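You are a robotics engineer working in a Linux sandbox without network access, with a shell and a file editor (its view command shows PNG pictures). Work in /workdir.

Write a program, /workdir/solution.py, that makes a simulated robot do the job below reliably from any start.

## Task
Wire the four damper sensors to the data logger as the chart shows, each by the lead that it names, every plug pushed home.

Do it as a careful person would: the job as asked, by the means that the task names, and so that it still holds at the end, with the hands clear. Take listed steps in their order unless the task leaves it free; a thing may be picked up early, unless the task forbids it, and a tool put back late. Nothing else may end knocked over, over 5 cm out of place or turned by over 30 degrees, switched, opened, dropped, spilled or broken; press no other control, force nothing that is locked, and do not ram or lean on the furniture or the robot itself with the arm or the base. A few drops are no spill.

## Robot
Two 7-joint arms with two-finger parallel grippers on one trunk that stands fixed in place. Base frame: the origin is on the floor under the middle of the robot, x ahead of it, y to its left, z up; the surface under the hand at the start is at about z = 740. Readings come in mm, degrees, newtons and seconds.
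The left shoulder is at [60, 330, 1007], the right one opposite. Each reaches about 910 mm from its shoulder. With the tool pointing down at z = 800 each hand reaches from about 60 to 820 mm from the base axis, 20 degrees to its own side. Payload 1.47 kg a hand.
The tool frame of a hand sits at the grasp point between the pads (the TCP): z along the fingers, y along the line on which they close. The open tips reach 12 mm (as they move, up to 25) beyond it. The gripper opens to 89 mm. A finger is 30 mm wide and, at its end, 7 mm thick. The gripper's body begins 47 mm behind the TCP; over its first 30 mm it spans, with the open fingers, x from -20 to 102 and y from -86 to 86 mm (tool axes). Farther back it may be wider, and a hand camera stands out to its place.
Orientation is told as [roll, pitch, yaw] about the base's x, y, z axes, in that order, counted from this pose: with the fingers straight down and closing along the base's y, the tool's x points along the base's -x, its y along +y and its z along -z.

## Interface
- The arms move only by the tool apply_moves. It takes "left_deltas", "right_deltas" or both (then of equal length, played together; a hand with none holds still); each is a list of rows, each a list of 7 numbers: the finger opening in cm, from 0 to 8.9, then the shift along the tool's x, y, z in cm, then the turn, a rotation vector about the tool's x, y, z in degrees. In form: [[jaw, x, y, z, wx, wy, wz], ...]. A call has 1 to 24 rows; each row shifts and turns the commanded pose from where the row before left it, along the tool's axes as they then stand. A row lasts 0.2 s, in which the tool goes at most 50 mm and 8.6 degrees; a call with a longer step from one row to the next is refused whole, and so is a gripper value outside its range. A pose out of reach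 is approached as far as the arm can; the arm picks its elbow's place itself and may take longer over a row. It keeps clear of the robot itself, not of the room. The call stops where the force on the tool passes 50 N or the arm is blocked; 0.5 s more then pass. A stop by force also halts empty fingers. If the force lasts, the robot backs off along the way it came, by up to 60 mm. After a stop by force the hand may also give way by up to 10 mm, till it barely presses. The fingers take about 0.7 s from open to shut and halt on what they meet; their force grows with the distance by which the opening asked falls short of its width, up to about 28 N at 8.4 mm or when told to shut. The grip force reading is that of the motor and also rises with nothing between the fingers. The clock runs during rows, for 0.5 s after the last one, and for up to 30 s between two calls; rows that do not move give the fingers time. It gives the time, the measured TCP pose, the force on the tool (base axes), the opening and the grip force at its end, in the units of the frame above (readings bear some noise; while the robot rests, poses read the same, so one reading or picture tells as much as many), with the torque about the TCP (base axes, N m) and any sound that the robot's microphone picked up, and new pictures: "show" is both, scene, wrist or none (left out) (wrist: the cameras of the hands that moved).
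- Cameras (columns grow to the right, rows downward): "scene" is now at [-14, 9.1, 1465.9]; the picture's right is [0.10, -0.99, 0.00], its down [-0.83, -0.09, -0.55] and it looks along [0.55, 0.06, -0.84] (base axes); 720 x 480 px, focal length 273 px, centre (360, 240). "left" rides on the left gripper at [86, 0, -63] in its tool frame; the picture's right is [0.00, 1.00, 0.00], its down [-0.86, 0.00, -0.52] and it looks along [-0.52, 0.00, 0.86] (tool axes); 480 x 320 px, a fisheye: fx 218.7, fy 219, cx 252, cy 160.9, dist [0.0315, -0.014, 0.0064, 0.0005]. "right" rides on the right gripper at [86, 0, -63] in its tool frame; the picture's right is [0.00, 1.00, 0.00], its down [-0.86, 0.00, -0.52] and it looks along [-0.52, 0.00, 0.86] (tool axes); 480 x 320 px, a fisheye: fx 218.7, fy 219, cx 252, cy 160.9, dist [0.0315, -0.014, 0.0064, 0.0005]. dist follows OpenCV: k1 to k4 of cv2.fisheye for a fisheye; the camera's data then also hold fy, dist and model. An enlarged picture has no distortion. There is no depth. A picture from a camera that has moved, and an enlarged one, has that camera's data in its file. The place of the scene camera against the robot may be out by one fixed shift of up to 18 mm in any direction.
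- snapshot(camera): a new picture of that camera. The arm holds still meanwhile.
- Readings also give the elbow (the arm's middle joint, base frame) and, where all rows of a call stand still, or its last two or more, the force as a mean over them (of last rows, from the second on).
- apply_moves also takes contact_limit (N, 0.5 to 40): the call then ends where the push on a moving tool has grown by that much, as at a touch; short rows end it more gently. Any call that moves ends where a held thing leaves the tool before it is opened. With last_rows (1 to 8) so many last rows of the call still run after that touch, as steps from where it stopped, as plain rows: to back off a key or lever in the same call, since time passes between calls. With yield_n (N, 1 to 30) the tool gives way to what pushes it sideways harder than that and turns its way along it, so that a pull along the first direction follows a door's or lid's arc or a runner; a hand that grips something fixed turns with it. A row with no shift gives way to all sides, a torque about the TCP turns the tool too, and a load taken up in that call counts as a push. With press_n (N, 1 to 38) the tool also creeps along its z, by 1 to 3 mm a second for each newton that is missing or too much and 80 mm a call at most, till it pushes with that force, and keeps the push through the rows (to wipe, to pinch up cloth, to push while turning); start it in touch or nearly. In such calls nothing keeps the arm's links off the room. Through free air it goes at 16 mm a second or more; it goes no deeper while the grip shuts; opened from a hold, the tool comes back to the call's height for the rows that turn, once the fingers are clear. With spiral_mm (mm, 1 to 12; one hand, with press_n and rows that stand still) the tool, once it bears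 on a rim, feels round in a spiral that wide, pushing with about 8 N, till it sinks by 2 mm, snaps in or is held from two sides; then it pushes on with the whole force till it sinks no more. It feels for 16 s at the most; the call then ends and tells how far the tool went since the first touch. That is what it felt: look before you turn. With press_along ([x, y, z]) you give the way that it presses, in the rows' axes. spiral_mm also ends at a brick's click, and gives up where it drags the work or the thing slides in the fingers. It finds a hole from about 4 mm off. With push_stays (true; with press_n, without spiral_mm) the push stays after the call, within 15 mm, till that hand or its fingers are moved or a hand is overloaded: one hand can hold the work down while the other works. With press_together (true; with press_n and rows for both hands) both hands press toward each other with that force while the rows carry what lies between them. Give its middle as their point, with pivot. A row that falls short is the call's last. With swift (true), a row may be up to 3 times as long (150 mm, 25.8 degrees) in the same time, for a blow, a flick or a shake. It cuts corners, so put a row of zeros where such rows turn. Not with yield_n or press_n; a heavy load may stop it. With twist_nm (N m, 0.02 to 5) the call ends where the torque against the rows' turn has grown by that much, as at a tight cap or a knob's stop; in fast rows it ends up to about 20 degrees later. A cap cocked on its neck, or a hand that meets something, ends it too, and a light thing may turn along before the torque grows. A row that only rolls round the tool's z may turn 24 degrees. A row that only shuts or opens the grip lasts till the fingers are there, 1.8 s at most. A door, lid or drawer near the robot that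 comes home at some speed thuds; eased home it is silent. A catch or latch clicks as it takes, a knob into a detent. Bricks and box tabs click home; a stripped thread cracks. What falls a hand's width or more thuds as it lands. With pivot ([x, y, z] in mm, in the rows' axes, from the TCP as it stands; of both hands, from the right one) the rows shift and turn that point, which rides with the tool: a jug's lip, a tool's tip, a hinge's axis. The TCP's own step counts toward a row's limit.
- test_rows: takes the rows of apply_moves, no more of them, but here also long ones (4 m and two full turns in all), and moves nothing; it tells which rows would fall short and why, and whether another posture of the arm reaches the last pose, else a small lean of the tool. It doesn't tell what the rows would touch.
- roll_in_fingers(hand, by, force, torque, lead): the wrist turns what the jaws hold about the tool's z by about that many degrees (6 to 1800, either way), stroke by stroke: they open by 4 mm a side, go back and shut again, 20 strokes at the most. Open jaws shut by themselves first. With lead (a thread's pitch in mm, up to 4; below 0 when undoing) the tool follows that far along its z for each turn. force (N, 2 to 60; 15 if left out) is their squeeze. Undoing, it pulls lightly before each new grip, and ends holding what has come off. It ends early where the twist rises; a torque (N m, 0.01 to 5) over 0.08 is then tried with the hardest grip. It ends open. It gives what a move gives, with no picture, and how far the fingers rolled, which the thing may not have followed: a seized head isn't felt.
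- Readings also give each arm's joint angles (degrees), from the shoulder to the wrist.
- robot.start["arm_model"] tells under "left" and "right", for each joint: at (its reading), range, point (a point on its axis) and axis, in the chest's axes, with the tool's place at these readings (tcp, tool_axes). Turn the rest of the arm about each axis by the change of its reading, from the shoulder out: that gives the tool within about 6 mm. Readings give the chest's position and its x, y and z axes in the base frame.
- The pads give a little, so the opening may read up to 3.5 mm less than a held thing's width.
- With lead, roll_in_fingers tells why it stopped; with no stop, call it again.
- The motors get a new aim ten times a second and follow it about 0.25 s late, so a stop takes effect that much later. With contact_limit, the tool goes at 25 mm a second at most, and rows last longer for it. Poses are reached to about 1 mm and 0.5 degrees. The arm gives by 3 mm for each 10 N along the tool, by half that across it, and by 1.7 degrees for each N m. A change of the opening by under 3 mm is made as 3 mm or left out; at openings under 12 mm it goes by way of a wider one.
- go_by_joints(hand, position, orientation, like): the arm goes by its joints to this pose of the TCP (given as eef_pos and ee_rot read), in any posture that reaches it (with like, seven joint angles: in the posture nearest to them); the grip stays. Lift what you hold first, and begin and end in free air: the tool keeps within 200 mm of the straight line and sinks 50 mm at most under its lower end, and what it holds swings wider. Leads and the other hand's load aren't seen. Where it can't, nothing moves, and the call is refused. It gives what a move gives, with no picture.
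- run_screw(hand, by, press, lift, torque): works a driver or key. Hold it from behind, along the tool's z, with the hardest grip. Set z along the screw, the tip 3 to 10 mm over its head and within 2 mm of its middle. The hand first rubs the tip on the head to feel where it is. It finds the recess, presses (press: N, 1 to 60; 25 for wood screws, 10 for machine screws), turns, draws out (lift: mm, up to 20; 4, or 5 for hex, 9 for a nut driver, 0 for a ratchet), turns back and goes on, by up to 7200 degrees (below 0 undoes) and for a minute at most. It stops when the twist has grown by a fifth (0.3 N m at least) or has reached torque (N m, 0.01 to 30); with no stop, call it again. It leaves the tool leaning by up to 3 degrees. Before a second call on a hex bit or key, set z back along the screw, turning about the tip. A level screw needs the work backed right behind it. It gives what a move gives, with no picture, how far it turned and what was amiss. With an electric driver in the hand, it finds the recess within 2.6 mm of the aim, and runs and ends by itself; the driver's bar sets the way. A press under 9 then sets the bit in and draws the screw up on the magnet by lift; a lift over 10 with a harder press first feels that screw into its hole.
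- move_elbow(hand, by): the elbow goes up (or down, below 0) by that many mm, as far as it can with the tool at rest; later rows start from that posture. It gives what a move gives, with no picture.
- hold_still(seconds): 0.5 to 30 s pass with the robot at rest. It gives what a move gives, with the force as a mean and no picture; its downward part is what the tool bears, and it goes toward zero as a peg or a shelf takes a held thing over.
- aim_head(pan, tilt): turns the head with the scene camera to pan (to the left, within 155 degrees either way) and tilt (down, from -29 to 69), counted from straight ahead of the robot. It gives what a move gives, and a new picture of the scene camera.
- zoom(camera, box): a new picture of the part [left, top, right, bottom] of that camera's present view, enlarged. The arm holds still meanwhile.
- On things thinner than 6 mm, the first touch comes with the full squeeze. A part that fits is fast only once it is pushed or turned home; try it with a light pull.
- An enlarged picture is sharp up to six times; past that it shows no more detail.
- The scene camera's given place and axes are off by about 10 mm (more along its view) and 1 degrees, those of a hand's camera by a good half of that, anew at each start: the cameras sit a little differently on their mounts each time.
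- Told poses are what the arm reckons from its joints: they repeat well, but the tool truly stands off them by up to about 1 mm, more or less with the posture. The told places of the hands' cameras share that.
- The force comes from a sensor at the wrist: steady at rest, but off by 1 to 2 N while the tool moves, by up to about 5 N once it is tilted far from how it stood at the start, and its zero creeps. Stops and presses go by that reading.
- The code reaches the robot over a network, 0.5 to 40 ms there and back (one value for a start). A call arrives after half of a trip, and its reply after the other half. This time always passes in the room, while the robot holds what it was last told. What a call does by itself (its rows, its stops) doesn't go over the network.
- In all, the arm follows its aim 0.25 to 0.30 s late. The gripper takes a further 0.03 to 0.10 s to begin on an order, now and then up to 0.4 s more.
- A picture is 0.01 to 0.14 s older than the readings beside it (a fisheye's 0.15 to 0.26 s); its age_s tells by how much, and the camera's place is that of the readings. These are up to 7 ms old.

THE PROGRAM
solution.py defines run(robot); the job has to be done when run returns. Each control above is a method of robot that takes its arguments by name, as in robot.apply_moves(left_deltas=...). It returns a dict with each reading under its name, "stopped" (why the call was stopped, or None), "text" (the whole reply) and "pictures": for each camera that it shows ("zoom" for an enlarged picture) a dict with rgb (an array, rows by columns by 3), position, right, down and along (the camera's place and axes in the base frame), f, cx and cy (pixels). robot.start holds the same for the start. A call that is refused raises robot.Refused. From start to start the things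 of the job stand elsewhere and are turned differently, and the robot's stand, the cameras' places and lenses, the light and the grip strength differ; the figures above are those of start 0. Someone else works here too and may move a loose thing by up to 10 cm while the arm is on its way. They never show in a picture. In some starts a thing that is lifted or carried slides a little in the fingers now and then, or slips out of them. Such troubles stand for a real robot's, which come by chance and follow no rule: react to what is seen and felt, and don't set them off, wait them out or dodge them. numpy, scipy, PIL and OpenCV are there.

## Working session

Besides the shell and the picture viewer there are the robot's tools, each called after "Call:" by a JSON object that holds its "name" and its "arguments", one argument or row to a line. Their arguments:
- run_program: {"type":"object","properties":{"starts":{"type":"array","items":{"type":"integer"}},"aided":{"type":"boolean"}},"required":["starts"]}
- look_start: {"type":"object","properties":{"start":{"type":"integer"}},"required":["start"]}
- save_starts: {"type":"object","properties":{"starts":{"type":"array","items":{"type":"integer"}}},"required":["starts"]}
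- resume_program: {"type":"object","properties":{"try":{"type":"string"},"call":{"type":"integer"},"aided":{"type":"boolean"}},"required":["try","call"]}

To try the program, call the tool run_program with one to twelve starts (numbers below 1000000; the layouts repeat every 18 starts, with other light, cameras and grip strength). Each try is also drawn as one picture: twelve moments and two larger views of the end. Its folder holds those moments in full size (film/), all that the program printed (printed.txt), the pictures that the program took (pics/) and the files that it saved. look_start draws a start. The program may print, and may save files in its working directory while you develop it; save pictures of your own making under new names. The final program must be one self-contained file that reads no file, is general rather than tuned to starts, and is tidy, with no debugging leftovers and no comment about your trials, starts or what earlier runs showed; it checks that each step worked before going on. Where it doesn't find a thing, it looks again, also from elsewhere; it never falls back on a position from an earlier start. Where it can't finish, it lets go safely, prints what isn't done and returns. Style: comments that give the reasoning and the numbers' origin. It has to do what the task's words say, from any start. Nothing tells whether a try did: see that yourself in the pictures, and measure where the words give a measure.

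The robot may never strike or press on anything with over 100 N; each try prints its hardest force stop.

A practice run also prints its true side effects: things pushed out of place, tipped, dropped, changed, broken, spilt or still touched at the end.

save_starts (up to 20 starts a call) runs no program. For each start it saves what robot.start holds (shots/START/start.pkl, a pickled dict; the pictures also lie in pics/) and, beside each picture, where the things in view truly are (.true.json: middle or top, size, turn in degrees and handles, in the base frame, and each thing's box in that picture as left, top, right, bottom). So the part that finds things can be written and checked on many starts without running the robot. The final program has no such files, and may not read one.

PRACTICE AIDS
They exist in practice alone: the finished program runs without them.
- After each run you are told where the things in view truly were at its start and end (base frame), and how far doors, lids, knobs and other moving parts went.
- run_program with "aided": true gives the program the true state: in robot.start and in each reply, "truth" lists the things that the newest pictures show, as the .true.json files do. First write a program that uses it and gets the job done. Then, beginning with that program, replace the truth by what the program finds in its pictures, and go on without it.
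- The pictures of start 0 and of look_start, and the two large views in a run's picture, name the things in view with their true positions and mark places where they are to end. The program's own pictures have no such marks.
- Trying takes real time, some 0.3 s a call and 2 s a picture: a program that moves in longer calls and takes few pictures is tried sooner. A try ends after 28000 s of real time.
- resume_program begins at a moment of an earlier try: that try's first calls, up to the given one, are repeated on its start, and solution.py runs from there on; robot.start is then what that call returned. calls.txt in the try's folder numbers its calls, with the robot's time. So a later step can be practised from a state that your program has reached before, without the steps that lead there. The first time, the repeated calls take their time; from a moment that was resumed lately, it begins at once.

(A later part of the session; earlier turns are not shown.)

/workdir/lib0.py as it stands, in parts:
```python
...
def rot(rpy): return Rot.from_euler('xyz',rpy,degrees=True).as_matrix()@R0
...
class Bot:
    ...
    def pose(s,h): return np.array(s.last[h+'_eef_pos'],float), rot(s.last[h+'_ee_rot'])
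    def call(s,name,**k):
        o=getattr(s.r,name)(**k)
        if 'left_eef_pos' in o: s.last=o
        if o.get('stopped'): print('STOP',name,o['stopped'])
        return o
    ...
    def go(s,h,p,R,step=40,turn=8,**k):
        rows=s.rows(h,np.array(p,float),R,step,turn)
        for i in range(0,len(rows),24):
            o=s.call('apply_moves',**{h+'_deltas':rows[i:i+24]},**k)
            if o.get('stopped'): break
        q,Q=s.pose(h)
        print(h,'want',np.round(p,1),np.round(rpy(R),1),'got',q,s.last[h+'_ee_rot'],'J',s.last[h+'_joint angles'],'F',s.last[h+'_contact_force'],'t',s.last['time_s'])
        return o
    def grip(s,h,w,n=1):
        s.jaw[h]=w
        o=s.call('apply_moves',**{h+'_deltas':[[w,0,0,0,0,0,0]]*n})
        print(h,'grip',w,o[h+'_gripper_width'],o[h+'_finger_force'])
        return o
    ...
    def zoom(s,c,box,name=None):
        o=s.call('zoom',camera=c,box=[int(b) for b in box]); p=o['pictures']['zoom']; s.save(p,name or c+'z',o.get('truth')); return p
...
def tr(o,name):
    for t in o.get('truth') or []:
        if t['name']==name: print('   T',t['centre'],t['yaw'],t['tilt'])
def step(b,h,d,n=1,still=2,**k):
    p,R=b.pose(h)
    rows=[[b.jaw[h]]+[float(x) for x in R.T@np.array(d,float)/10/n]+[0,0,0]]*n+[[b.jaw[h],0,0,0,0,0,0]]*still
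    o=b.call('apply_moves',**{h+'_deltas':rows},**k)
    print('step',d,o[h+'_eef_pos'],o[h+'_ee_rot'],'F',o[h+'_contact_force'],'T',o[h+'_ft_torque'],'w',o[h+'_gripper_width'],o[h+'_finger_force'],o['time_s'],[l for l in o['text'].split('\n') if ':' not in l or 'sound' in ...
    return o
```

```bash
cd /workdir; cd runs/008_start1; cut -c1-230 printed.txt | head -40; python3 -c "
import cv2,numpy as np,glob
ims=[cv2.imread(n) for n in sorted(glob.glob('*_hand.png'))]
ims+=[cv2.imread(glob.glob('*scenez.png')[0])[:,120:600]]
cv2.imwrite('../../v/a.png',np.vstack([np.hstack(ims[i:i+3]) for i in (0,3)]))
"
```

```text
right want [ 250 -420 1050] [  0.   0. -45.] got [ 249.1 -420.4 1049.7] [0.1, 0.3, -45.0] J [31.4, -68.1, -28.5, 142.3, -26.6, 101.8, -120.8] F [0.3, 0.0, -0.2] t 2.3
left grip 3 30.0 0.0
left want [403 179 850] [ 0.  0. 93.] got [403.3 178.7 850.1] [0.1, 0.3, 93.3] J [33.4, -7.2, -9.8, 146.1, -1.5, 40.9, -61.9] F [0.0, 0.0, 0.1] t 6.6
left want [403 179 785] [ 0.  0. 93.] got [403.  179.1 785.8] [0.0, -0.2, 92.7] J [33.3, 3.1, -9.4, 148.6, 0.7, 28.5, -63.9] F [0.2, -0.2, 0.3] t 7.5
[402.8, 179.2, 785.5] [-0.1, -0.2, 92.7]
[402.9, 179.2, 785.6] [-0.1, -0.2, 92.7]
[402.9, 179.2, 785.6] [-0.1, -0.2, 92.7]
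left want [403 179 767] [ 0.  0. 93.] got [402.9 178.7 766.9] [0.0, -0.2, 93.2] J [33.2, 6.6, -9.0, 148.7, 2.0, 24.9, -64.4] F [0.6, -0.2, -0.2] t 11.8
step [0, 0, 0] [402.5, 178.9, 766.6] [0.0, -0.2, 93.1] F [0.1, -0.1, 0.0] T [0.01, 0.01, 0.0] w 30.0 0.0 13.0 []
wall 31.958717584609985
left grip 0 15.2 27.8
step [0, 0, 0] [402.5, 178.9, 766.6] [0.0, -0.2, 93.1] F [0.1, -0.1, 0.0] T [0.01, -0.01, 0.0] w 15.2 28.1 15.0 []
wall 40.91436004638672
wall 42.11359882354736
left want [403 179 810] [ 0.  0. 93.] got [403.1 179.3 810.5] [0.0, 0.3, 93.1] J [32.8, -1.3, -9.2, 148.1, 0.1, 33.2, -63.3] F [-0.1, -0.3, -0.2] t 16.2
step [0, 0, 0] [403.3, 179.1, 810.4] [0.0, 0.3, 93.1] F [0.0, 0.0, -0.3] T [0.0, 0.0, 0.01] w 15.2 28.6 17.3 []
left want [480 279 830] [0. 0. 0.] got [480.8 278.8 830.3] [0.2, 0.1, -0.1] J [21.9, 4.2, -14.9, 137.1, 1.4, 38.9, -174.2] F [-0.3, -0.3, -0.1] t 20.3
left want [510 279 799] [0. 0. 0.] got [509.9 279.  799.2] [-0.2, -0.3, 0.0] J [11.8, 12.7, -5.3, 132.3, 2.3, 34.8, -175.3] F [-0.1, 0.2, -0.3] t 21.4
step [0, 0, 0] [509.6, 279.0, 798.9] [-0.2, -0.3, 0.0] F [-0.1, 0.0, -0.2] T [-0.01, -0.03, 0.01] w 15.2 27.9 22.5 []
wall 90.85679388046265
left want [521 279 799] [0. 0. 0.] got [521.3 279.1 798.7] [-0.2, 0.3, 0.0] J [11.5, 14.7, -5.2, 129.3, 2.6, 36.3, -175.7] F [-0.1, -0.1, -0.1] t 23.3
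step [0, 0, 0] [521.3, 279.2, 798.9] [-0.2, 0.2, 0.0] F [-0.2, -0.2, -0.1] T [0.01, -0.03, 0.02] w 15.2 27.7 24.4 []
step [1, 0, 0] [522.3, 279.3, 798.8] [-0.2, 0.2, 0.0] F [-0.2, -0.1, -0.2] T [0.01, -0.03, 0.02] w 15.2 27.8 25.6 []
step [1, 0, 0] [523.4, 279.2, 798.6] [-0.2, 0.2, 0.0] F [-0.2, -0.2, -0.2] T [0.01, -0.03, 0.01] w 15.2 27.7 26.7 []
step [1, 0, 0] [524.0, 279.1, 798.7] [-0.2, 0.2, 0.0] F [-0.1, -0.1, -0.1] T [0.0, -0.02, 0.02] w 15.2 28.1 27.8 []
step [1, 0, 0] [525.4, 279.3, 799.5] [-0.2, 0.2, 0.0] F [-0.1, 0.0, -0.2] T [-0.01, -0.02, 0.01] w 15.2 27.6 28.9 []
step [1, 0, 0] [526.2, 279.2, 799.5] [-0.2, 0.2, 0.0] F [-0.3, -0.1, -0.3] T [-0.01, -0.05, 0.01] w 15.2 28.5 30.0 []
step [1, 0, 0] [527.3, 279.4, 799.3] [-0.2, 0.2, 0.0] F [-0.3, -0.1, -0.1] T [0.01, -0.05, 0.01] w 15.2 27.9 31.2 []
step [1, 0, 0] [528.2, 279.4, 799.4] [-0.2, 0.2, 0.0] F [-0.2, -0.1, -0.1] T [0.01, -0.03, 0.01] w 15.2 28.0 32.3 []
step [1, 0, 0] [529.2, 279.1, 799.0] [-0.2, 0.2, 0.0] F [-0.3, -0.1, -0.2] T [0.0, -0.04, 0.02] w 15.2 28.0 33.4 []
step [1, 0, 0] [530.2, 279.4, 799.0] [-0.2, 0.2, 0.0] F [-0.2, 0.1, -0.3] T [-0.02, -0.02, 0.02] w 15.2 28.1 34.5 []
step [1, 0, 0] [530.2, 279.4, 798.7] [-0.2, 0.4, 0.0] F [-2.7, -0.1, 0.3] T [0.0, 0.03, 0.01] w 15.2 28.2 35.6 []
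step [1, 0, 0] [530.0, 279.4, 798.4] [-0.2, 0.5, 0.0] F [-4.9, -0.1, 1.3] T [0.01, 0.05, 0.01] w 15.2 28.4 36.8 []
step [1, 0, 0] [530.1, 279.4, 798.5] [-0.2, 0.6, 0.0] F [-6.8, -0.1, 1.4] T [0.02, 0.07, 0.01] w 15.2 27.4 37.9 []
step [1, 0, 0] [530.1, 279.4, 798.5] [-0.1, 0.7, 0.0] F [-9.2, 0.0, 2.5] T [0.01, 0.08, 0.01] w 14.8 27.5 39.0 []
step [1, 0, 0] [530.2, 279.4, 798.6] [-0.1, 0.8, 0.0] F [-11.3, 0.1, 3.4] T [0.01, 0.11, 0.01] w 14.8 28.3 40.1 []
step [1, 0, 0] [530.2, 279.4, 798.5] [-0.1, 1.0, 0.0] F [-13.4, 0.1, 4.3] T [0.01, 0.11, 0.01] w 14.8 28.0 41.3 []
step [1, 0, 0] [530.3, 279.4, 798.3] [-0.1, 1.1, -0.1] F [-15.2, 0.0, 5.0] T [0.02, 0.14, 0.01] w 14.8 28.0 42.4 []
step [1, 0, 0] [530.3, 279.4, 797.9] [-0.1, 1.2, -0.1] F [-16.9, 0.1, 5.5] T [0.01, 0.14, 0.02] w 14.8 27.5 43.5 []
step [1, 0, 0] [530.4, 279.2, 797.2] [-0.1, 1.4, -0.1] F [-18.8, 0.0, 6.2] T [0.02, 0.16, 0.02] w 14.8 27.8 44.6 []
```

View /workdir/v/a.png

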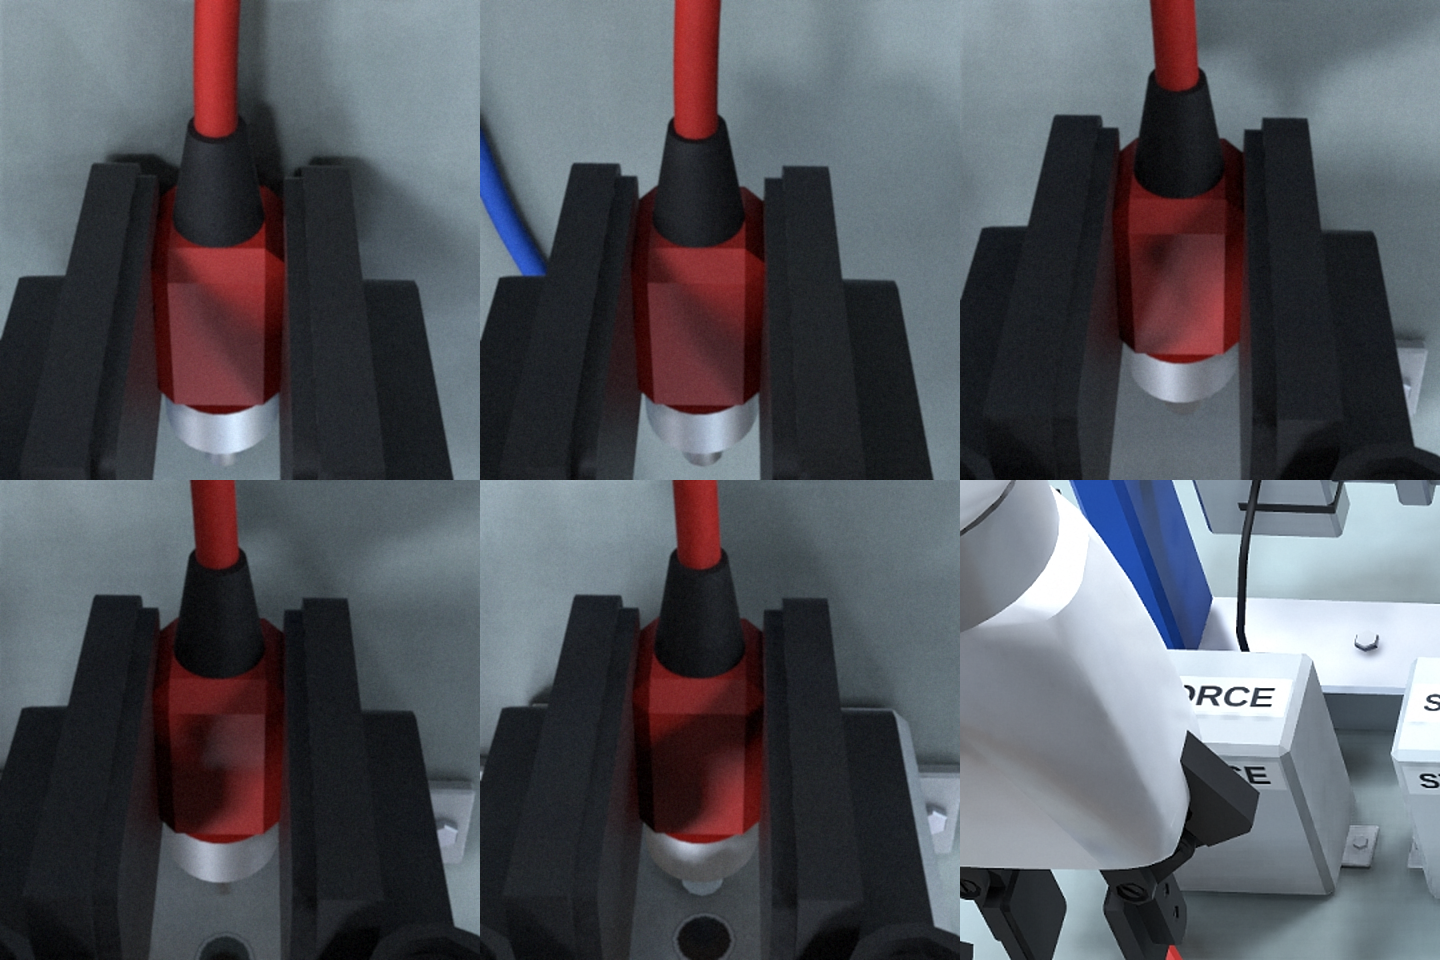

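```bash
cd /workdir; sed -n 17,26p runs/008_start1/calls.txt; cat lib0.py > solution.py; cat >> solution.py <<'EOF'
def run(robot):
    b=Bot(robot); b.jaw['left']=0; t0=time.time()
    print(b.pose('left')[0])
    step(b,'left',np.array([527,279.4,804.5])-b.pose('left')[0],n=2)
    b.zoom('left',[200,170,310,280],'hand')
    for i in range(14):
        o=step(b,'left',[1.5 if i<8 else 3,0,0],still=0)
        if o['left_contact_force'][0]<-35: break
    b.zoom('left',[200,170,310,280],'hand')
    o=b.call('snapshot',camera='left'); tr(o,'red plug')
    for i in range(12):
        o=step(b,'left',[-3,0,0],still=0)
        if o['left_eef_pos'][0]<529: break
    b.zoom('left',[200,170,310,280],'hand')
    print('wall',time.time()-t0)
EOF
```

```text
17 20.3 s apply_moves
18 21.4 s apply_moves
19 22.5 s apply_moves
20 22.5 s zoom
21 23.3 s apply_moves
22 24.4 s apply_moves
23 24.4 s zoom
24 25.6 s apply_moves
25 26.7 s apply_moves
26 27.8 s apply_moves
```

Call:
{"name": "resume_program", "arguments": {
  "try": "runs/008_start1",
  "call": 22,
  "aided": true
}}

```text
start 1: the program ran to its end; ended at 43 s after 29 calls; force stops 0; side effects: dl red lead a is still touched; picture: runs/009_start1/film.png
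truly, at the start (base frame, mm): yellow lead middle [454.0, -79.0, 743.0]; yellow plug middle [469.0, 190.0, 748.0], turned -96.0 degrees; yellow plug middle [446.0, -350.0, 747.0], turned -21.0 degrees; blue lead middle [483.0, 70.0, 744.0]; blue plug middle [415.0, 331.0, 747.0], turned -50.0 degrees; blue plug middle [537.0, -191.0, 747.0], turned -98.0 degrees; green lead middle [503.0, -117.0, 743.0]; green plug middle [527.0, 149.0, 747.0], turned -97.0 degrees; green plug middle [483.0, -384.0, 747.0], turned -87.0 degrees; red lead middle [397.0, -87.0, 743.0]; red plug middle [403.0, 182.0, 747.0], turned -87.0 degrees; red plug middle [391.0, -357.0, 747.0], turned -92.0 degrees
truly, at the end (base frame, mm): yellow lead middle [454.0, -79.0, 743.0]; yellow plug middle [469.0, 190.0, 748.0], turned -96.0 degrees; yellow plug middle [446.0, -350.0, 747.0], turned -21.0 degrees; blue lead middle [483.0, 70.0, 744.0]; blue plug middle [415.0, 331.0, 747.0], turned -50.0 degrees; blue plug middle [537.0, -191.0, 747.0], turned -98.0 degrees; green lead middle [503.0, -117.0, 743.0]; green plug middle [527.0, 149.0, 747.0], turned -97.0 degrees; green plug middle [483.0, -384.0, 747.0], turned -87.0 degrees; red lead middle [405.0, 91.0, 751.0]; red plug middle [530.0, 280.0, 786.0], turned -5.0 degrees; red plug middle [384.0, -173.0, 747.0], turned -180.0 degrees
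0] F [-3.7, 0.5, 0.7] T [0.02, 0.0, 0.03] w 15.2 27.8 28.6 []
step [1.5, 0, 0] [532.6, 279.5, 804.1] [-0.1, 0.5, 0.0] F [-5.8, 0.5, 1.4] T [0.01, 0.01, 0.03] w 15.2 27.9 29.4 []
step [1.5, 0, 0] [532.9, 279.5, 804.1] [-0.1, 0.5, 0.0] F [-7.7, 0.7, 2.8] T [0.01, -0.01, 0.04] w 15.2 27.4 30.1 []
step [1.5, 0, 0] [533.6, 279.7, 804.2] [-0.1, 0.7, 0.0] F [-9.5, 0.6, 3.6] T [0.02, 0.0, 0.04] w 15.2 27.8 30.8 []
step [1.5, 0, 0] [534.0, 279.7, 804.2] [-0.1, 0.7, 0.0] F [-11.4, 0.7, 5.1] T [0.01, 0.01, 0.04] w 15.2 28.2 31.5 []
step [3, 0, 0] [534.9, 279.6, 804.3] [-0.1, 0.9, 0.0] F [-16.0, 0.7, 6.9] T [0.02, 0.05, 0.04] w 15.2 27.8 32.2 []
step [3, 0, 0] [538.4, 279.5, 804.3] [-0.1, 1.0, 0.1] F [-16.5, 1.9, 7.1] T [0.04, 0.09, 0.07] w 15.2 27.9 33.0 ['heard: snap']
step [3, 0, 0] [539.8, 279.7, 804.0] [-0.1, 1.0, 0.0] F [-18.9, 0.9, 8.0] T [0.01, 0.07, 0.02] w 15.2 27.8 33.7 []
step [3, 0, 0] [540.0, 279.7, 803.8] [0.0, 1.5, 0.0] F [-24.8, 2.2, 11.0] T [0.02, 0.13, 0.05] w 14.8 28.3 34.4 []
step [3, 0, 0] [540.6, 279.7, 803.4] [0.1, 2.1, 0.0] F [-30.2, 2.3, 12.2] T [0.0, 0.34, -0.02] w 14.8 28.1 35.1 []
step [3, 0, 0] [541.0, 279.7, 803.3] [0.2, 2.5, -0.1] F [-33.4, 2.3, 14.5] T [0.01, 0.51, -0.01] w 14.8 27.8 35.9 []
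   T [543.0, 280.0, 785.0] -30.0 90
   T [384.0, -173.0, 747.0] 137.0 90
step [-3, 0, 0] [540.9, 279.6, 803.1] [0.2, 2.2, 0.0] F [-28.3, 2.3, 11.6] T [0.01, 0.47, 0.0] w 14.8 27.9 36.6 []
step [-3, 0, 0] [540.7, 279.6, 803.0] [0.2, 1.9, 0.0] F [-21.1, 2.0, 7.0] T [0.0, 0.4, 0.02] w 14.8 28.1 37.3 []
step [-3, 0, 0] [540.6, 279.6, 802.9] [0.2, 1.5, 0.1] F [-13.9, 1.7, 3.5] T [0.01, 0.31, 0.03] w 14.8 28.1 38.1 []
step [-3, 0, 0] [540.5, 279.5, 802.7] [0.1, 1.1, 0.1] F [-7.2, 1.3, -0.4] T [-0.01, 0.27, 0.04] w 14.8 27.7 38.8 []
step [-3, 0, 0] [540.4, 279.6, 802.6] [0.1, 0.8, 0.0] F [-3.0, 0.1, -2.6] T [-0.02, 0.21, 0.01] w 14.8 27.9 39.5 []
step [-3, 0, 0] [540.2, 279.6, 802.5] [0.0, 0.5, 0.0] F [3.5, -0.3, -6.4] T [-0.01, 0.14, 0.01] w 14.8 28.2 40.2 []
step [-3, 0, 0] [540.0, 279.6, 802.3] [0.0, 0.1, 0.0] F [10.1, -0.4, -9.3] T [-0.02, 0.09, 0.01] w 14.8 28.0 41.0 []
step [-3, 0, 0] [539.2, 279.6, 802.1] [0.0, -0.2, 0.0] F [14.3, -0.6, -11.0] T [-0.01, 0.01, 0.0] w 14.8 28.2 41.7 []
step [-3, 0, 0] [536.3, 279.5, 802.4] [0.0, -0.2, 0.0] F [14.8, -0.4, -11.1] T [-0.02, 0.03, -0.01] w 14.8 28.1 42.4 []
step [-3, 0, 0] [527.3, 279.6, 804.8] [0.0, 0.2, 0.0] F [0.0, 0.0, -0.2] T [0.0, -0.01, 0.01] w 14.8 27.8 43.1 ['heard: pop']
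wall 89.44529342651367
```

```bash
cd /workdir; cd $(ls -d runs/009*); cut -c1-230 printed.txt | head -14; python3 -c "
import cv2,numpy as np,glob
ims=[cv2.imread(n) for n in sorted(glob.glob('*_hand.png'))]
cv2.imwrite('../../v/a.png',np.hstack(ims))
"
```

```text
[521.3 279.1 799.1]
step [5.7 0.3 5.4] [527.2, 279.2, 804.8] [-0.2, 0.2, 0.0] F [-0.1, 0.0, -0.4] T [-0.01, -0.03, 0.02] w 15.2 27.5 25.7 []
step [1.5, 0, 0] [527.9, 279.1, 804.7] [-0.2, 0.2, 0.0] F [-0.1, -0.2, -0.2] T [0.01, -0.03, 0.01] w 15.2 28.1 26.5 []
step [1.5, 0, 0] [529.5, 279.2, 804.5] [-0.2, 0.2, 0.0] F [-0.1, 0.1, -0.2] T [-0.02, -0.01, 0.01] w 15.2 28.2 27.2 []
step [1.5, 0, 0] [530.4, 279.4, 804.0] [-0.1, 0.3, 0.1] F [-1.4, 0.8, -0.9] T [0.01, 0.01, 0.04] w 15.2 27.9 27.9 []
step [1.5, 0, 0] [531.6, 279.8, 804.1] [-0.1, 0.4, 0.0] F [-3.7, 0.5, 0.7] T [0.02, 0.0, 0.03] w 15.2 27.8 28.6 []
step [1.5, 0, 0] [532.6, 279.5, 804.1] [-0.1, 0.5, 0.0] F [-5.8, 0.5, 1.4] T [0.01, 0.01, 0.03] w 15.2 27.9 29.4 []
step [1.5, 0, 0] [532.9, 279.5, 804.1] [-0.1, 0.5, 0.0] F [-7.7, 0.7, 2.8] T [0.01, -0.01, 0.04] w 15.2 27.4 30.1 []
step [1.5, 0, 0] [533.6, 279.7, 804.2] [-0.1, 0.7, 0.0] F [-9.5, 0.6, 3.6] T [0.02, 0.0, 0.04] w 15.2 27.8 30.8 []
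step [1.5, 0, 0] [534.0, 279.7, 804.2] [-0.1, 0.7, 0.0] F [-11.4, 0.7, 5.1] T [0.01, 0.01, 0.04] w 15.2 28.2 31.5 []
step [3, 0, 0] [534.9, 279.6, 804.3] [-0.1, 0.9, 0.0] F [-16.0, 0.7, 6.9] T [0.02, 0.05, 0.04] w 15.2 27.8 32.2 []
step [3, 0, 0] [538.4, 279.5, 804.3] [-0.1, 1.0, 0.1] F [-16.5, 1.9, 7.1] T [0.04, 0.09, 0.07] w 15.2 27.9 33.0 ['heard: snap']
step [3, 0, 0] [539.8, 279.7, 804.0] [-0.1, 1.0, 0.0] F [-18.9, 0.9, 8.0] T [0.01, 0.07, 0.02] w 15.2 27.8 33.7 []
step [3, 0, 0] [540.0, 279.7, 803.8] [0.0, 1.5, 0.0] F [-24.8, 2.2, 11.0] T [0.02, 0.13, 0.05] w 14.8 28.3 34.4 []
```

View /workdir/v/a.png

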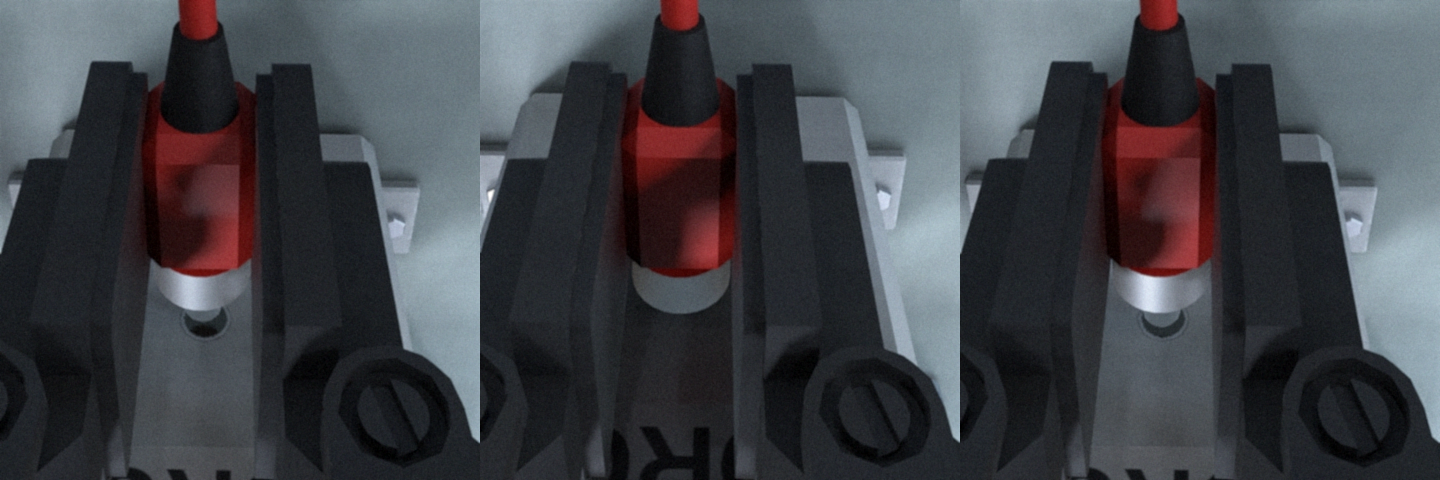

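```bash
cd /workdir; cat lib0.py > solution.py; cat >> solution.py <<'EOF'
def run(robot):
    b=Bot(robot); b.jaw['left']=0; t0=time.time()
    C=np.array([527,279.6,804.4])
    def at(dy,dz):
        for i in range(2): step(b,'left',C+[0,dy,dz]-b.pose('left')[0],n=1,still=0)
    for dy,dz in ((1.2,0),(2,0),(2.8,0),(0,-2),(0,2)):
        print('---',dy,dz); at(dy,dz)
        step(b,'left',[7,0,0],n=2,still=0)
        step(b,'left',[-7,0,0],n=1,still=0)
    print('--- spiral'); at(3,-2)
    step(b,'left',[2,0,0],still=0)
    o=b.call('apply_moves',left_deltas=[[0]*7]*2,press_n=25,press_along=[-1,0,0],spiral_mm=5)
    print(o['text'])
    print({k:v for k,v in o.items() if not k.startswith(('left','right','text','chest','truth'))})
    b.zoom('left',[200,170,310,280],'hand')
    step(b,'left',[0,0,0],still=0)
    step(b,'left',[-3,0,0],still=0)
    b.grip('left',2.6)
    step(b,'left',[-10,0,30],n=2,still=0)
    o=b.call('snapshot',camera='left'); tr(o,'red plug')
    b.zoom('left',[200,120,310,230],'hand')
    print('wall',time.time()-t0)
EOF
```

```text
(no output)
```

Call:
{"name": "resume_program", "arguments": {
  "try": "runs/008_start1",
  "call": 22,
  "aided": true
}}

```text
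start 1: the program ran to its end; ended at 50 s after 31 calls; force stops 0; side effects: none; picture: runs/010_start1/film.png
truly, at the start (base frame, mm): yellow lead middle [454.0, -79.0, 743.0]; yellow plug middle [469.0, 190.0, 748.0], turned -96.0 degrees; yellow plug middle [446.0, -350.0, 747.0], turned -21.0 degrees; blue lead middle [483.0, 70.0, 744.0]; blue plug middle [415.0, 331.0, 747.0], turned -50.0 degrees; blue plug middle [537.0, -191.0, 747.0], turned -98.0 degrees; green lead middle [503.0, -117.0, 743.0]; green plug middle [527.0, 149.0, 747.0], turned -97.0 degrees; green plug middle [483.0, -384.0, 747.0], turned -87.0 degrees; red lead middle [397.0, -87.0, 743.0]; red plug middle [403.0, 182.0, 747.0], turned -87.0 degrees; red plug middle [391.0, -357.0, 747.0], turned -92.0 degrees
truly, at the end (base frame, mm): yellow lead middle [454.0, -79.0, 743.0]; yellow plug middle [469.0, 190.0, 748.0], turned -96.0 degrees; yellow plug middle [446.0, -350.0, 747.0], turned -21.0 degrees; blue lead middle [483.0, 70.0, 744.0]; blue plug middle [415.0, 331.0, 747.0], turned -50.0 degrees; blue plug middle [537.0, -191.0, 747.0], turned -98.0 degrees; green lead middle [503.0, -117.0, 743.0]; green plug middle [527.0, 149.0, 747.0], turned -97.0 degrees; green plug middle [483.0, -384.0, 747.0], turned -87.0 degrees; red lead middle [410.0, 91.0, 753.0]; red plug middle [541.0, 280.0, 786.0], turned 179.0 degrees; red plug middle [384.0, -172.0, 747.0], turned 143.0 degrees
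 -0.02, 0.01] w 14.8 28.0 39.8 []
--- spiral
step [ 0.1  3.1 -4.6] [527.0, 283.3, 801.5] [0.1, 0.2, -0.1] F [-0.2, -0.3, -0.2] T [0.04, -0.03, 0.01] w 14.8 27.5 40.5 []
step [ 0.  -0.7  0.9] [526.9, 282.0, 802.5] [0.2, 0.1, -0.1] F [-0.2, 0.0, -0.2] T [0.01, -0.04, 0.01] w 14.8 27.9 41.3 []
step [2, 0, 0] [528.6, 282.4, 802.7] [0.1, 0.1, -0.1] F [-0.3, -0.2, -0.2] T [0.02, -0.05, 0.01] w 14.8 27.7 42.0 []
STOP apply_moves stopped in row 2 (left hand): it sank and bears again, or is held from two sides; the commanded pose is now the measured one
time_s: 45.9
left_eef_pos: [540.1, 279.9, 806.0]
left_ee_rot: [0.0, 4.7, -0.3]
left_contact_force: [-0.9, 0.1, -0.6]
left_mean force: [-11.4, -0.36, 3.12]
left_ft_torque: [-0.01, -0.08, 0.01]
left_gripper_width: 14.8
left_finger_force: 27.7
left_joint angles: [8.9, 18.9, -3.2, 120.4, 2.1, 45.4, -176.0]
left_elbow: [203.0, 310.9, 1266.9]
right_eef_pos: [249.5, -419.8, 1049.8]
right_ee_rot: [0.1, 0.2, -44.9]
right_contact_force: [0.3, 0.2, 0.0]
right_mean force: [0.07, 0.24, -0.07]
right_ft_torque: [-0.02, 0.03, 0.0]
right_gripper_width: 88.8
right_finger_force: 0.1
right_joint angles: [31.5, -68.0, -28.4, 142.3, -26.5, 101.7, -120.8]
right_elbow: [-143.9, -484.0, 1160.0]
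left joints allow a turn about the tool's z of: [0.0, -360.0]
the left tool went since the first touch: [9.6, -1.8, 3.8]
chest position: [0.3, 0.0, 1007.1]
chest axes: [[1.0, -0.0001, 0.0], [0.0001, 1.0, 0.0], [0.0, 0.0, 1.0]]
head pan, tilt: [1.5, 54.5]
heard: snap
stopped in row 2 (left hand): it sank and bears again, or is held from two sides; the commanded pose is now the measured one
{'stopped': 'stopped in row 2 (left hand): it sank and bears again, or is held from two sides; the commanded pose is now the measured one', 'time_s': 45.9, 'the left tool went since the first touch': [9.6, -1.8, 3.8], 'head pan, tilt': [1.5, 54.5], 'heard': 'snap', 'stopped in row 2 (left hand)': 'it sank and bears again, or is held from two sides; the commanded pose is now the measured one', 'pictures': {}}
step [0, 0, 0] [540.1, 279.9, 805.9] [0.0, 4.7, -0.3] F [-0.9, 0.0, -0.2] T [0.0, -0.11, 0.01] w 14.8 28.0 46.7 []
step [-3, 0, 0] [540.0, 279.9, 805.9] [0.0, 4.5, -0.3] F [3.4, -0.1, -2.3] T [-0.01, -0.12, 0.01] w 14.8 28.1 47.4 []
left grip 2.6 26.0 0.1
step [-10, 0, 30] [526.9, 279.9, 835.9] [0.0, 4.5, -0.3] F [0.1, 0.1, 0.3] T [0.0, 0.02, 0.0] w 26.0 0.1 49.7 []
   T [541.0, 280.0, 786.0] 179.0 87
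   T [384.0, -172.0, 747.0] 143.0 90
wall 145.61945962905884
```

```bash
cd /workdir; cd $(ls -d runs/010*); cut -c1-150 printed.txt | head -32; python3 -c "
import cv2,numpy as np,glob
ims=[cv2.imread(n) for n in sorted(glob.glob('*_hand.png'))]
cv2.imwrite('../../v/a.png',np.hstack(ims))
"
```

```text
--- 1.2 0
step [5.7 1.7 5.3] [527.2, 281.5, 804.7] [-0.2, 0.2, 0.0] F [-0.1, 0.0, -0.3] T [0.0, -0.03, 0.01] w 15.2 27.8 25.1 []
step [-0.2 -0.7 -0.3] [527.2, 280.0, 804.8] [-0.2, 0.2, 0.0] F [-0.2, 0.0, -0.3] T [0.0, -0.04, 0.01] w 15.2 27.9 25.8 []
step [7, 0, 0] [531.9, 279.8, 803.9] [-0.2, 0.5, -0.1] F [-5.0, -0.9, 1.1] T [-0.02, -0.02, -0.01] w 15.2 28.0 26.7 []
step [-7, 0, 0] [526.9, 280.9, 804.1] [-0.2, 0.2, 0.0] F [0.0, -0.1, -0.1] T [0.0, 0.0, 0.01] w 15.2 28.1 27.5 []
--- 2 0
step [0.1 0.7 0.3] [526.9, 280.8, 804.0] [-0.2, 0.2, 0.0] F [0.1, 0.0, -0.2] T [-0.01, 0.0, 0.01] w 15.2 27.8 28.2 []
step [0.1 0.8 0.4] [526.8, 281.7, 805.0] [-0.2, 0.2, 0.0] F [0.0, -0.1, -0.2] T [0.02, -0.01, 0.01] w 15.2 28.1 28.9 []
step [7, 0, 0] [532.0, 279.8, 804.3] [0.1, 0.5, -0.4] F [-4.9, -2.8, 1.2] T [-0.07, 0.03, -0.07] w 14.8 28.6 29.8 []
step [-7, 0, 0] [527.1, 282.3, 805.1] [0.1, 0.1, -0.1] F [0.3, -0.3, -0.2] T [0.04, 0.04, 0.01] w 14.8 28.0 30.6 []
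--- 2.8 0
step [-0.1  0.1 -0.7] [527.1, 281.7, 804.0] [0.1, 0.1, -0.1] F [0.0, -0.1, -0.3] T [0.0, -0.01, 0.01] w 14.8 27.8 31.3 []
step [-0.1  0.7  0.4] [527.0, 281.7, 804.1] [0.1, 0.1, -0.1] F [0.0, -0.1, -0.3] T [0.0, -0.01, 0.01] w 14.8 27.7 32.0 []
step [7, 0, 0] [531.6, 280.0, 803.9] [0.0, 0.4, -0.5] F [-4.2, -3.5, 0.6] T [-0.07, 0.04, -0.09] w 14.8 27.8 32.9 []
step [-7, 0, 0] [526.9, 282.2, 804.1] [0.1, 0.1, -0.1] F [-0.1, 0.1, 0.1] T [-0.01, -0.03, 0.01] w 14.8 27.4 33.6 []
--- 0 -2
step [ 0.1 -2.6 -1.7] [526.7, 279.5, 802.8] [0.2, 0.1, -0.2] F [-0.1, 0.1, -0.2] T [-0.01, -0.03, 0.01] w 14.8 28.4 34.4 []
step [ 0.3  0.1 -0.4] [526.5, 279.6, 802.6] [0.1, 0.1, -0.1] F [-0.2, 0.1, -0.2] T [-0.02, -0.03, 0.01] w 14.8 27.9 35.1 []
step [7, 0, 0] [532.1, 279.6, 803.3] [0.2, 0.2, -0.1] F [-5.7, 0.3, 4.1] T [-0.02, -0.05, 0.02] w 14.8 27.6 36.0 []
step [-7, 0, 0] [527.0, 279.5, 802.1] [0.2, 0.1, -0.1] F [0.0, -0.2, -0.1] T [0.02, 0.0, 0.01] w 14.8 27.9 36.7 []
--- 0 2
step [0.  0.1 4.3] [527.2, 279.6, 806.5] [0.1, 0.1, -0.1] F [-0.1, 0.0, -0.3] T [0.0, -0.02, 0.01] w 14.8 27.6 37.5 []
step [-0.2  0.  -0.1] [527.3, 279.5, 806.4] [0.1, 0.1, -0.1] F [-0.1, 0.0, -0.4] T [0.0, -0.02, 0.01] w 14.8 28.0 38.2 []
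step [7, 0, 0] [531.8, 280.0, 804.8] [0.2, 0.6, -0.1] F [-2.7, -0.3, -2.8] T [-0.02, 0.1, 0.0] w 14.8 27.7 39.1 []
step [-7, 0, 0] [526.9, 279.5, 807.0] [0.1, 0.0, -0.1] F [-0.2, 0.2, -0.4] T [-0.03, -0.02, 0.01] w 14.8 28.0 39.8 []
--- spiral
step [ 0.1  3.1 -4.6] [527.0, 283.3, 801.5] [0.1, 0.2, -0.1] F [-0.2, -0.3, -0.2] T [0.04, -0.03, 0.01] w 14.8 27.5 40.5 []
step [ 0.  -0.7  0.9] [526.9, 282.0, 802.5] [0.2, 0.1, -0.1] F [-0.2, 0.0, -0.2] T [0.01, -0.04, 0.01] w 14.8 27.9 41.3 []
step [2, 0, 0] [528.6, 282.4, 802.7] [0.1, 0.1, -0.1] F [-0.3, -0.2, -0.2] T [0.02, -0.05, 0.01] w 14.8 27.7 42.0 []
STOP apply_moves stopped in row 2 (left hand): it sank and bears again, or is held from two sides; the commanded pose is now the measured one
time_s: 45.9
left_eef_pos: [540.1, 279.9, 806.0]
```

View /workdir/v/a.png

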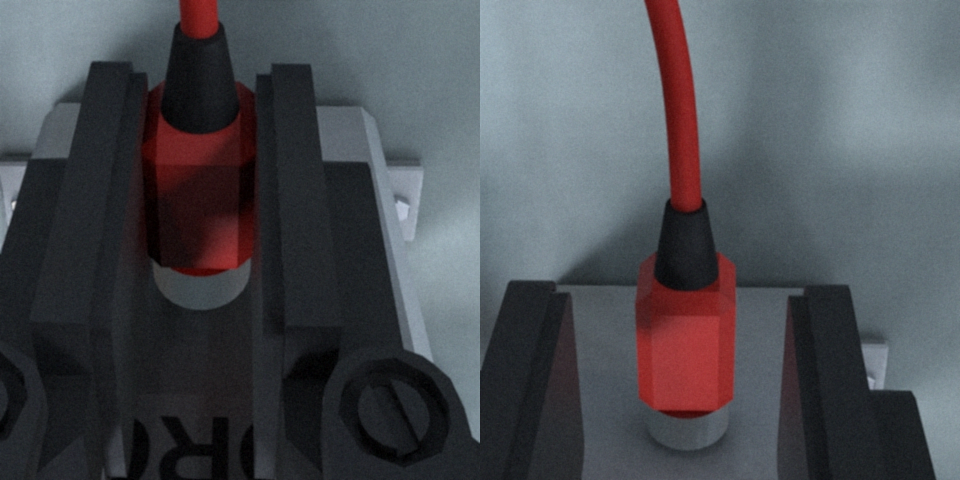

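```bash
cd /workdir; cat lib0.py > solution.py; cat >> solution.py <<'EOF'
def run(robot):
    b=Bot(robot); t0=time.time()
    b.jaw['left']=0.0
    b.go('left',[520,146,850],rot([0,0,0]))
    b.go('left',[520,146,786],rot([0,0,0]),step=20)
    o=b.go('left',[520,146,775],rot([0,0,0]),step=2,contact_limit=2.5)
    step(b,'left',[0,0,0])
    o=b.call('snapshot',camera='left'); tr(o,'green plug')
    for i in range(3):
        o=step(b,'left',[-12,0,0],n=3,still=0,press_n=3)
        o=b.call('snapshot',camera='left'); tr(o,'green plug')
    b.zoom('left',[190,120,310,240],'hand')
    step(b,'left',[0,0,40],still=0)
    o=b.call('snapshot',camera='left'); tr(o,'green plug')
    print('wall',time.time()-t0)
EOF
```

```text
(no output)
```

Call:
{"name": "resume_program", "arguments": {
  "try": "runs/008_start1",
  "call": 1,
  "aided": true
}}

```text
start 1: the program ran to its end; ended at 13 s after 14 calls; force stops 0; side effects: none; picture: runs/011_start1/film.png
truly, at the start (base frame, mm): yellow lead middle [454.0, -79.0, 743.0]; yellow plug middle [469.0, 190.0, 748.0], turned -96.0 degrees; yellow plug middle [446.0, -350.0, 747.0], turned -21.0 degrees; blue lead middle [483.0, 70.0, 744.0]; blue plug middle [415.0, 331.0, 747.0], turned -50.0 degrees; blue plug middle [537.0, -191.0, 747.0], turned -98.0 degrees; green lead middle [503.0, -117.0, 743.0]; green plug middle [527.0, 149.0, 747.0], turned -97.0 degrees; green plug middle [483.0, -384.0, 747.0], turned -87.0 degrees; red lead middle [397.0, -87.0, 743.0]; red plug middle [403.0, 182.0, 747.0], turned -87.0 degrees; red plug middle [391.0, -357.0, 747.0], turned -92.0 degrees
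truly, at the end (base frame, mm): yellow lead middle [454.0, -79.0, 743.0]; yellow plug middle [469.0, 190.0, 748.0], turned -97.0 degrees; yellow plug middle [446.0, -350.0, 747.0], turned -38.0 degrees; blue lead middle [482.0, 70.0, 744.0]; blue plug middle [415.0, 331.0, 747.0], turned -62.0 degrees; blue plug middle [537.0, -191.0, 747.0], turned -96.0 degrees; green lead middle [500.0, -117.0, 743.0]; green plug middle [498.0, 150.0, 747.0], turned -123.0 degrees; green plug middle [483.0, -384.0, 747.0], turned -94.0 degrees; red lead middle [397.0, -87.0, 743.0]; red plug middle [403.0, 182.0, 747.0], turned -87.0 degrees; red plug middle [391.0, -357.0, 747.0], turned -92.0 degrees; wiring chart middle [832.0, -60.0, 923.0], turned -83.0 degrees
left want [520 146 850] [0. 0. 0.] got [520.6 146.3 849.6] [0.0, 0.1, 0.0] J [40.9, 14.6, -19.9, 120.3, 6.9, 46.3, -163.2] F [0.1, -0.2, -0.1] t 4.4
left want [520 146 786] [0. 0. 0.] got [520.  146.1 786.8] [0.0, 0.0, 0.0] J [40.8, 22.0, -19.3, 122.4, 11.9, 37.2, -166.7] F [0.1, 0.0, 0.1] t 5.7
STOP apply_moves stopped in row 5 (left hand): the force on the tool changed by as much as was asked; the commanded pose now lies on the row's line, as far along as the tool got
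left want [520 146 775] [0. 0. 0.] got [519.9 145.7 779.1] [0.0, 0.0, -0.1] J [40.4, 23.0, -18.7, 122.5, 12.3, 36.2, -167.0] F [-0.1, 0.0, 0.4] t 7.3
step [0, 0, 0] [519.9, 145.8, 779.0] [0.0, 0.0, -0.1] F [-0.1, 0.0, 0.2] T [0.0, 0.0, 0.0] w 0.0 22.8 8.4 []
   T [527.0, 150.0, 747.0] -153.0 90
   T [483.0, -384.0, 747.0] -88.0 90
step [-12, 0, 0] [509.3, 145.2, 779.0] [-0.1, -0.3, -0.1] F [1.9, 0.0, 2.9] T [0.03, -0.02, 0.0] w 0.0 21.9 9.6 []
   T [519.0, 149.0, 747.0] 8.0 90
   T [483.0, -384.0, 747.0] -88.0 90
step [-12, 0, 0] [496.9, 145.6, 778.9] [0.0, -0.3, -0.1] F [1.9, 0.6, 3.4] T [0.03, -0.05, 0.01] w 0.0 22.0 10.7 []
   T [509.0, 150.0, 747.0] 9.0 90
   T [483.0, -384.0, 747.0] -90.0 90
step [-12, 0, 0] [485.2, 145.6, 779.1] [-0.1, -0.3, -0.1] F [2.0, -0.1, 3.4] T [0.01, -0.06, 0.0] w 0.0 22.5 11.9 []
   T [499.0, 150.0, 747.0] 10.0 90
   T [483.0, -384.0, 747.0] -95.0 90
step [0, 0, 40] [483.5, 146.2, 817.4] [0.0, 0.0, -0.1] F [0.0, -0.1, -0.2] T [0.02, 0.0, 0.0] w 0.0 23.1 12.8 []
   T [498.0, 150.0, 747.0] -123.0 90
   T [483.0, -384.0, 747.0] -94.0 90
wall 55.74729537963867
```

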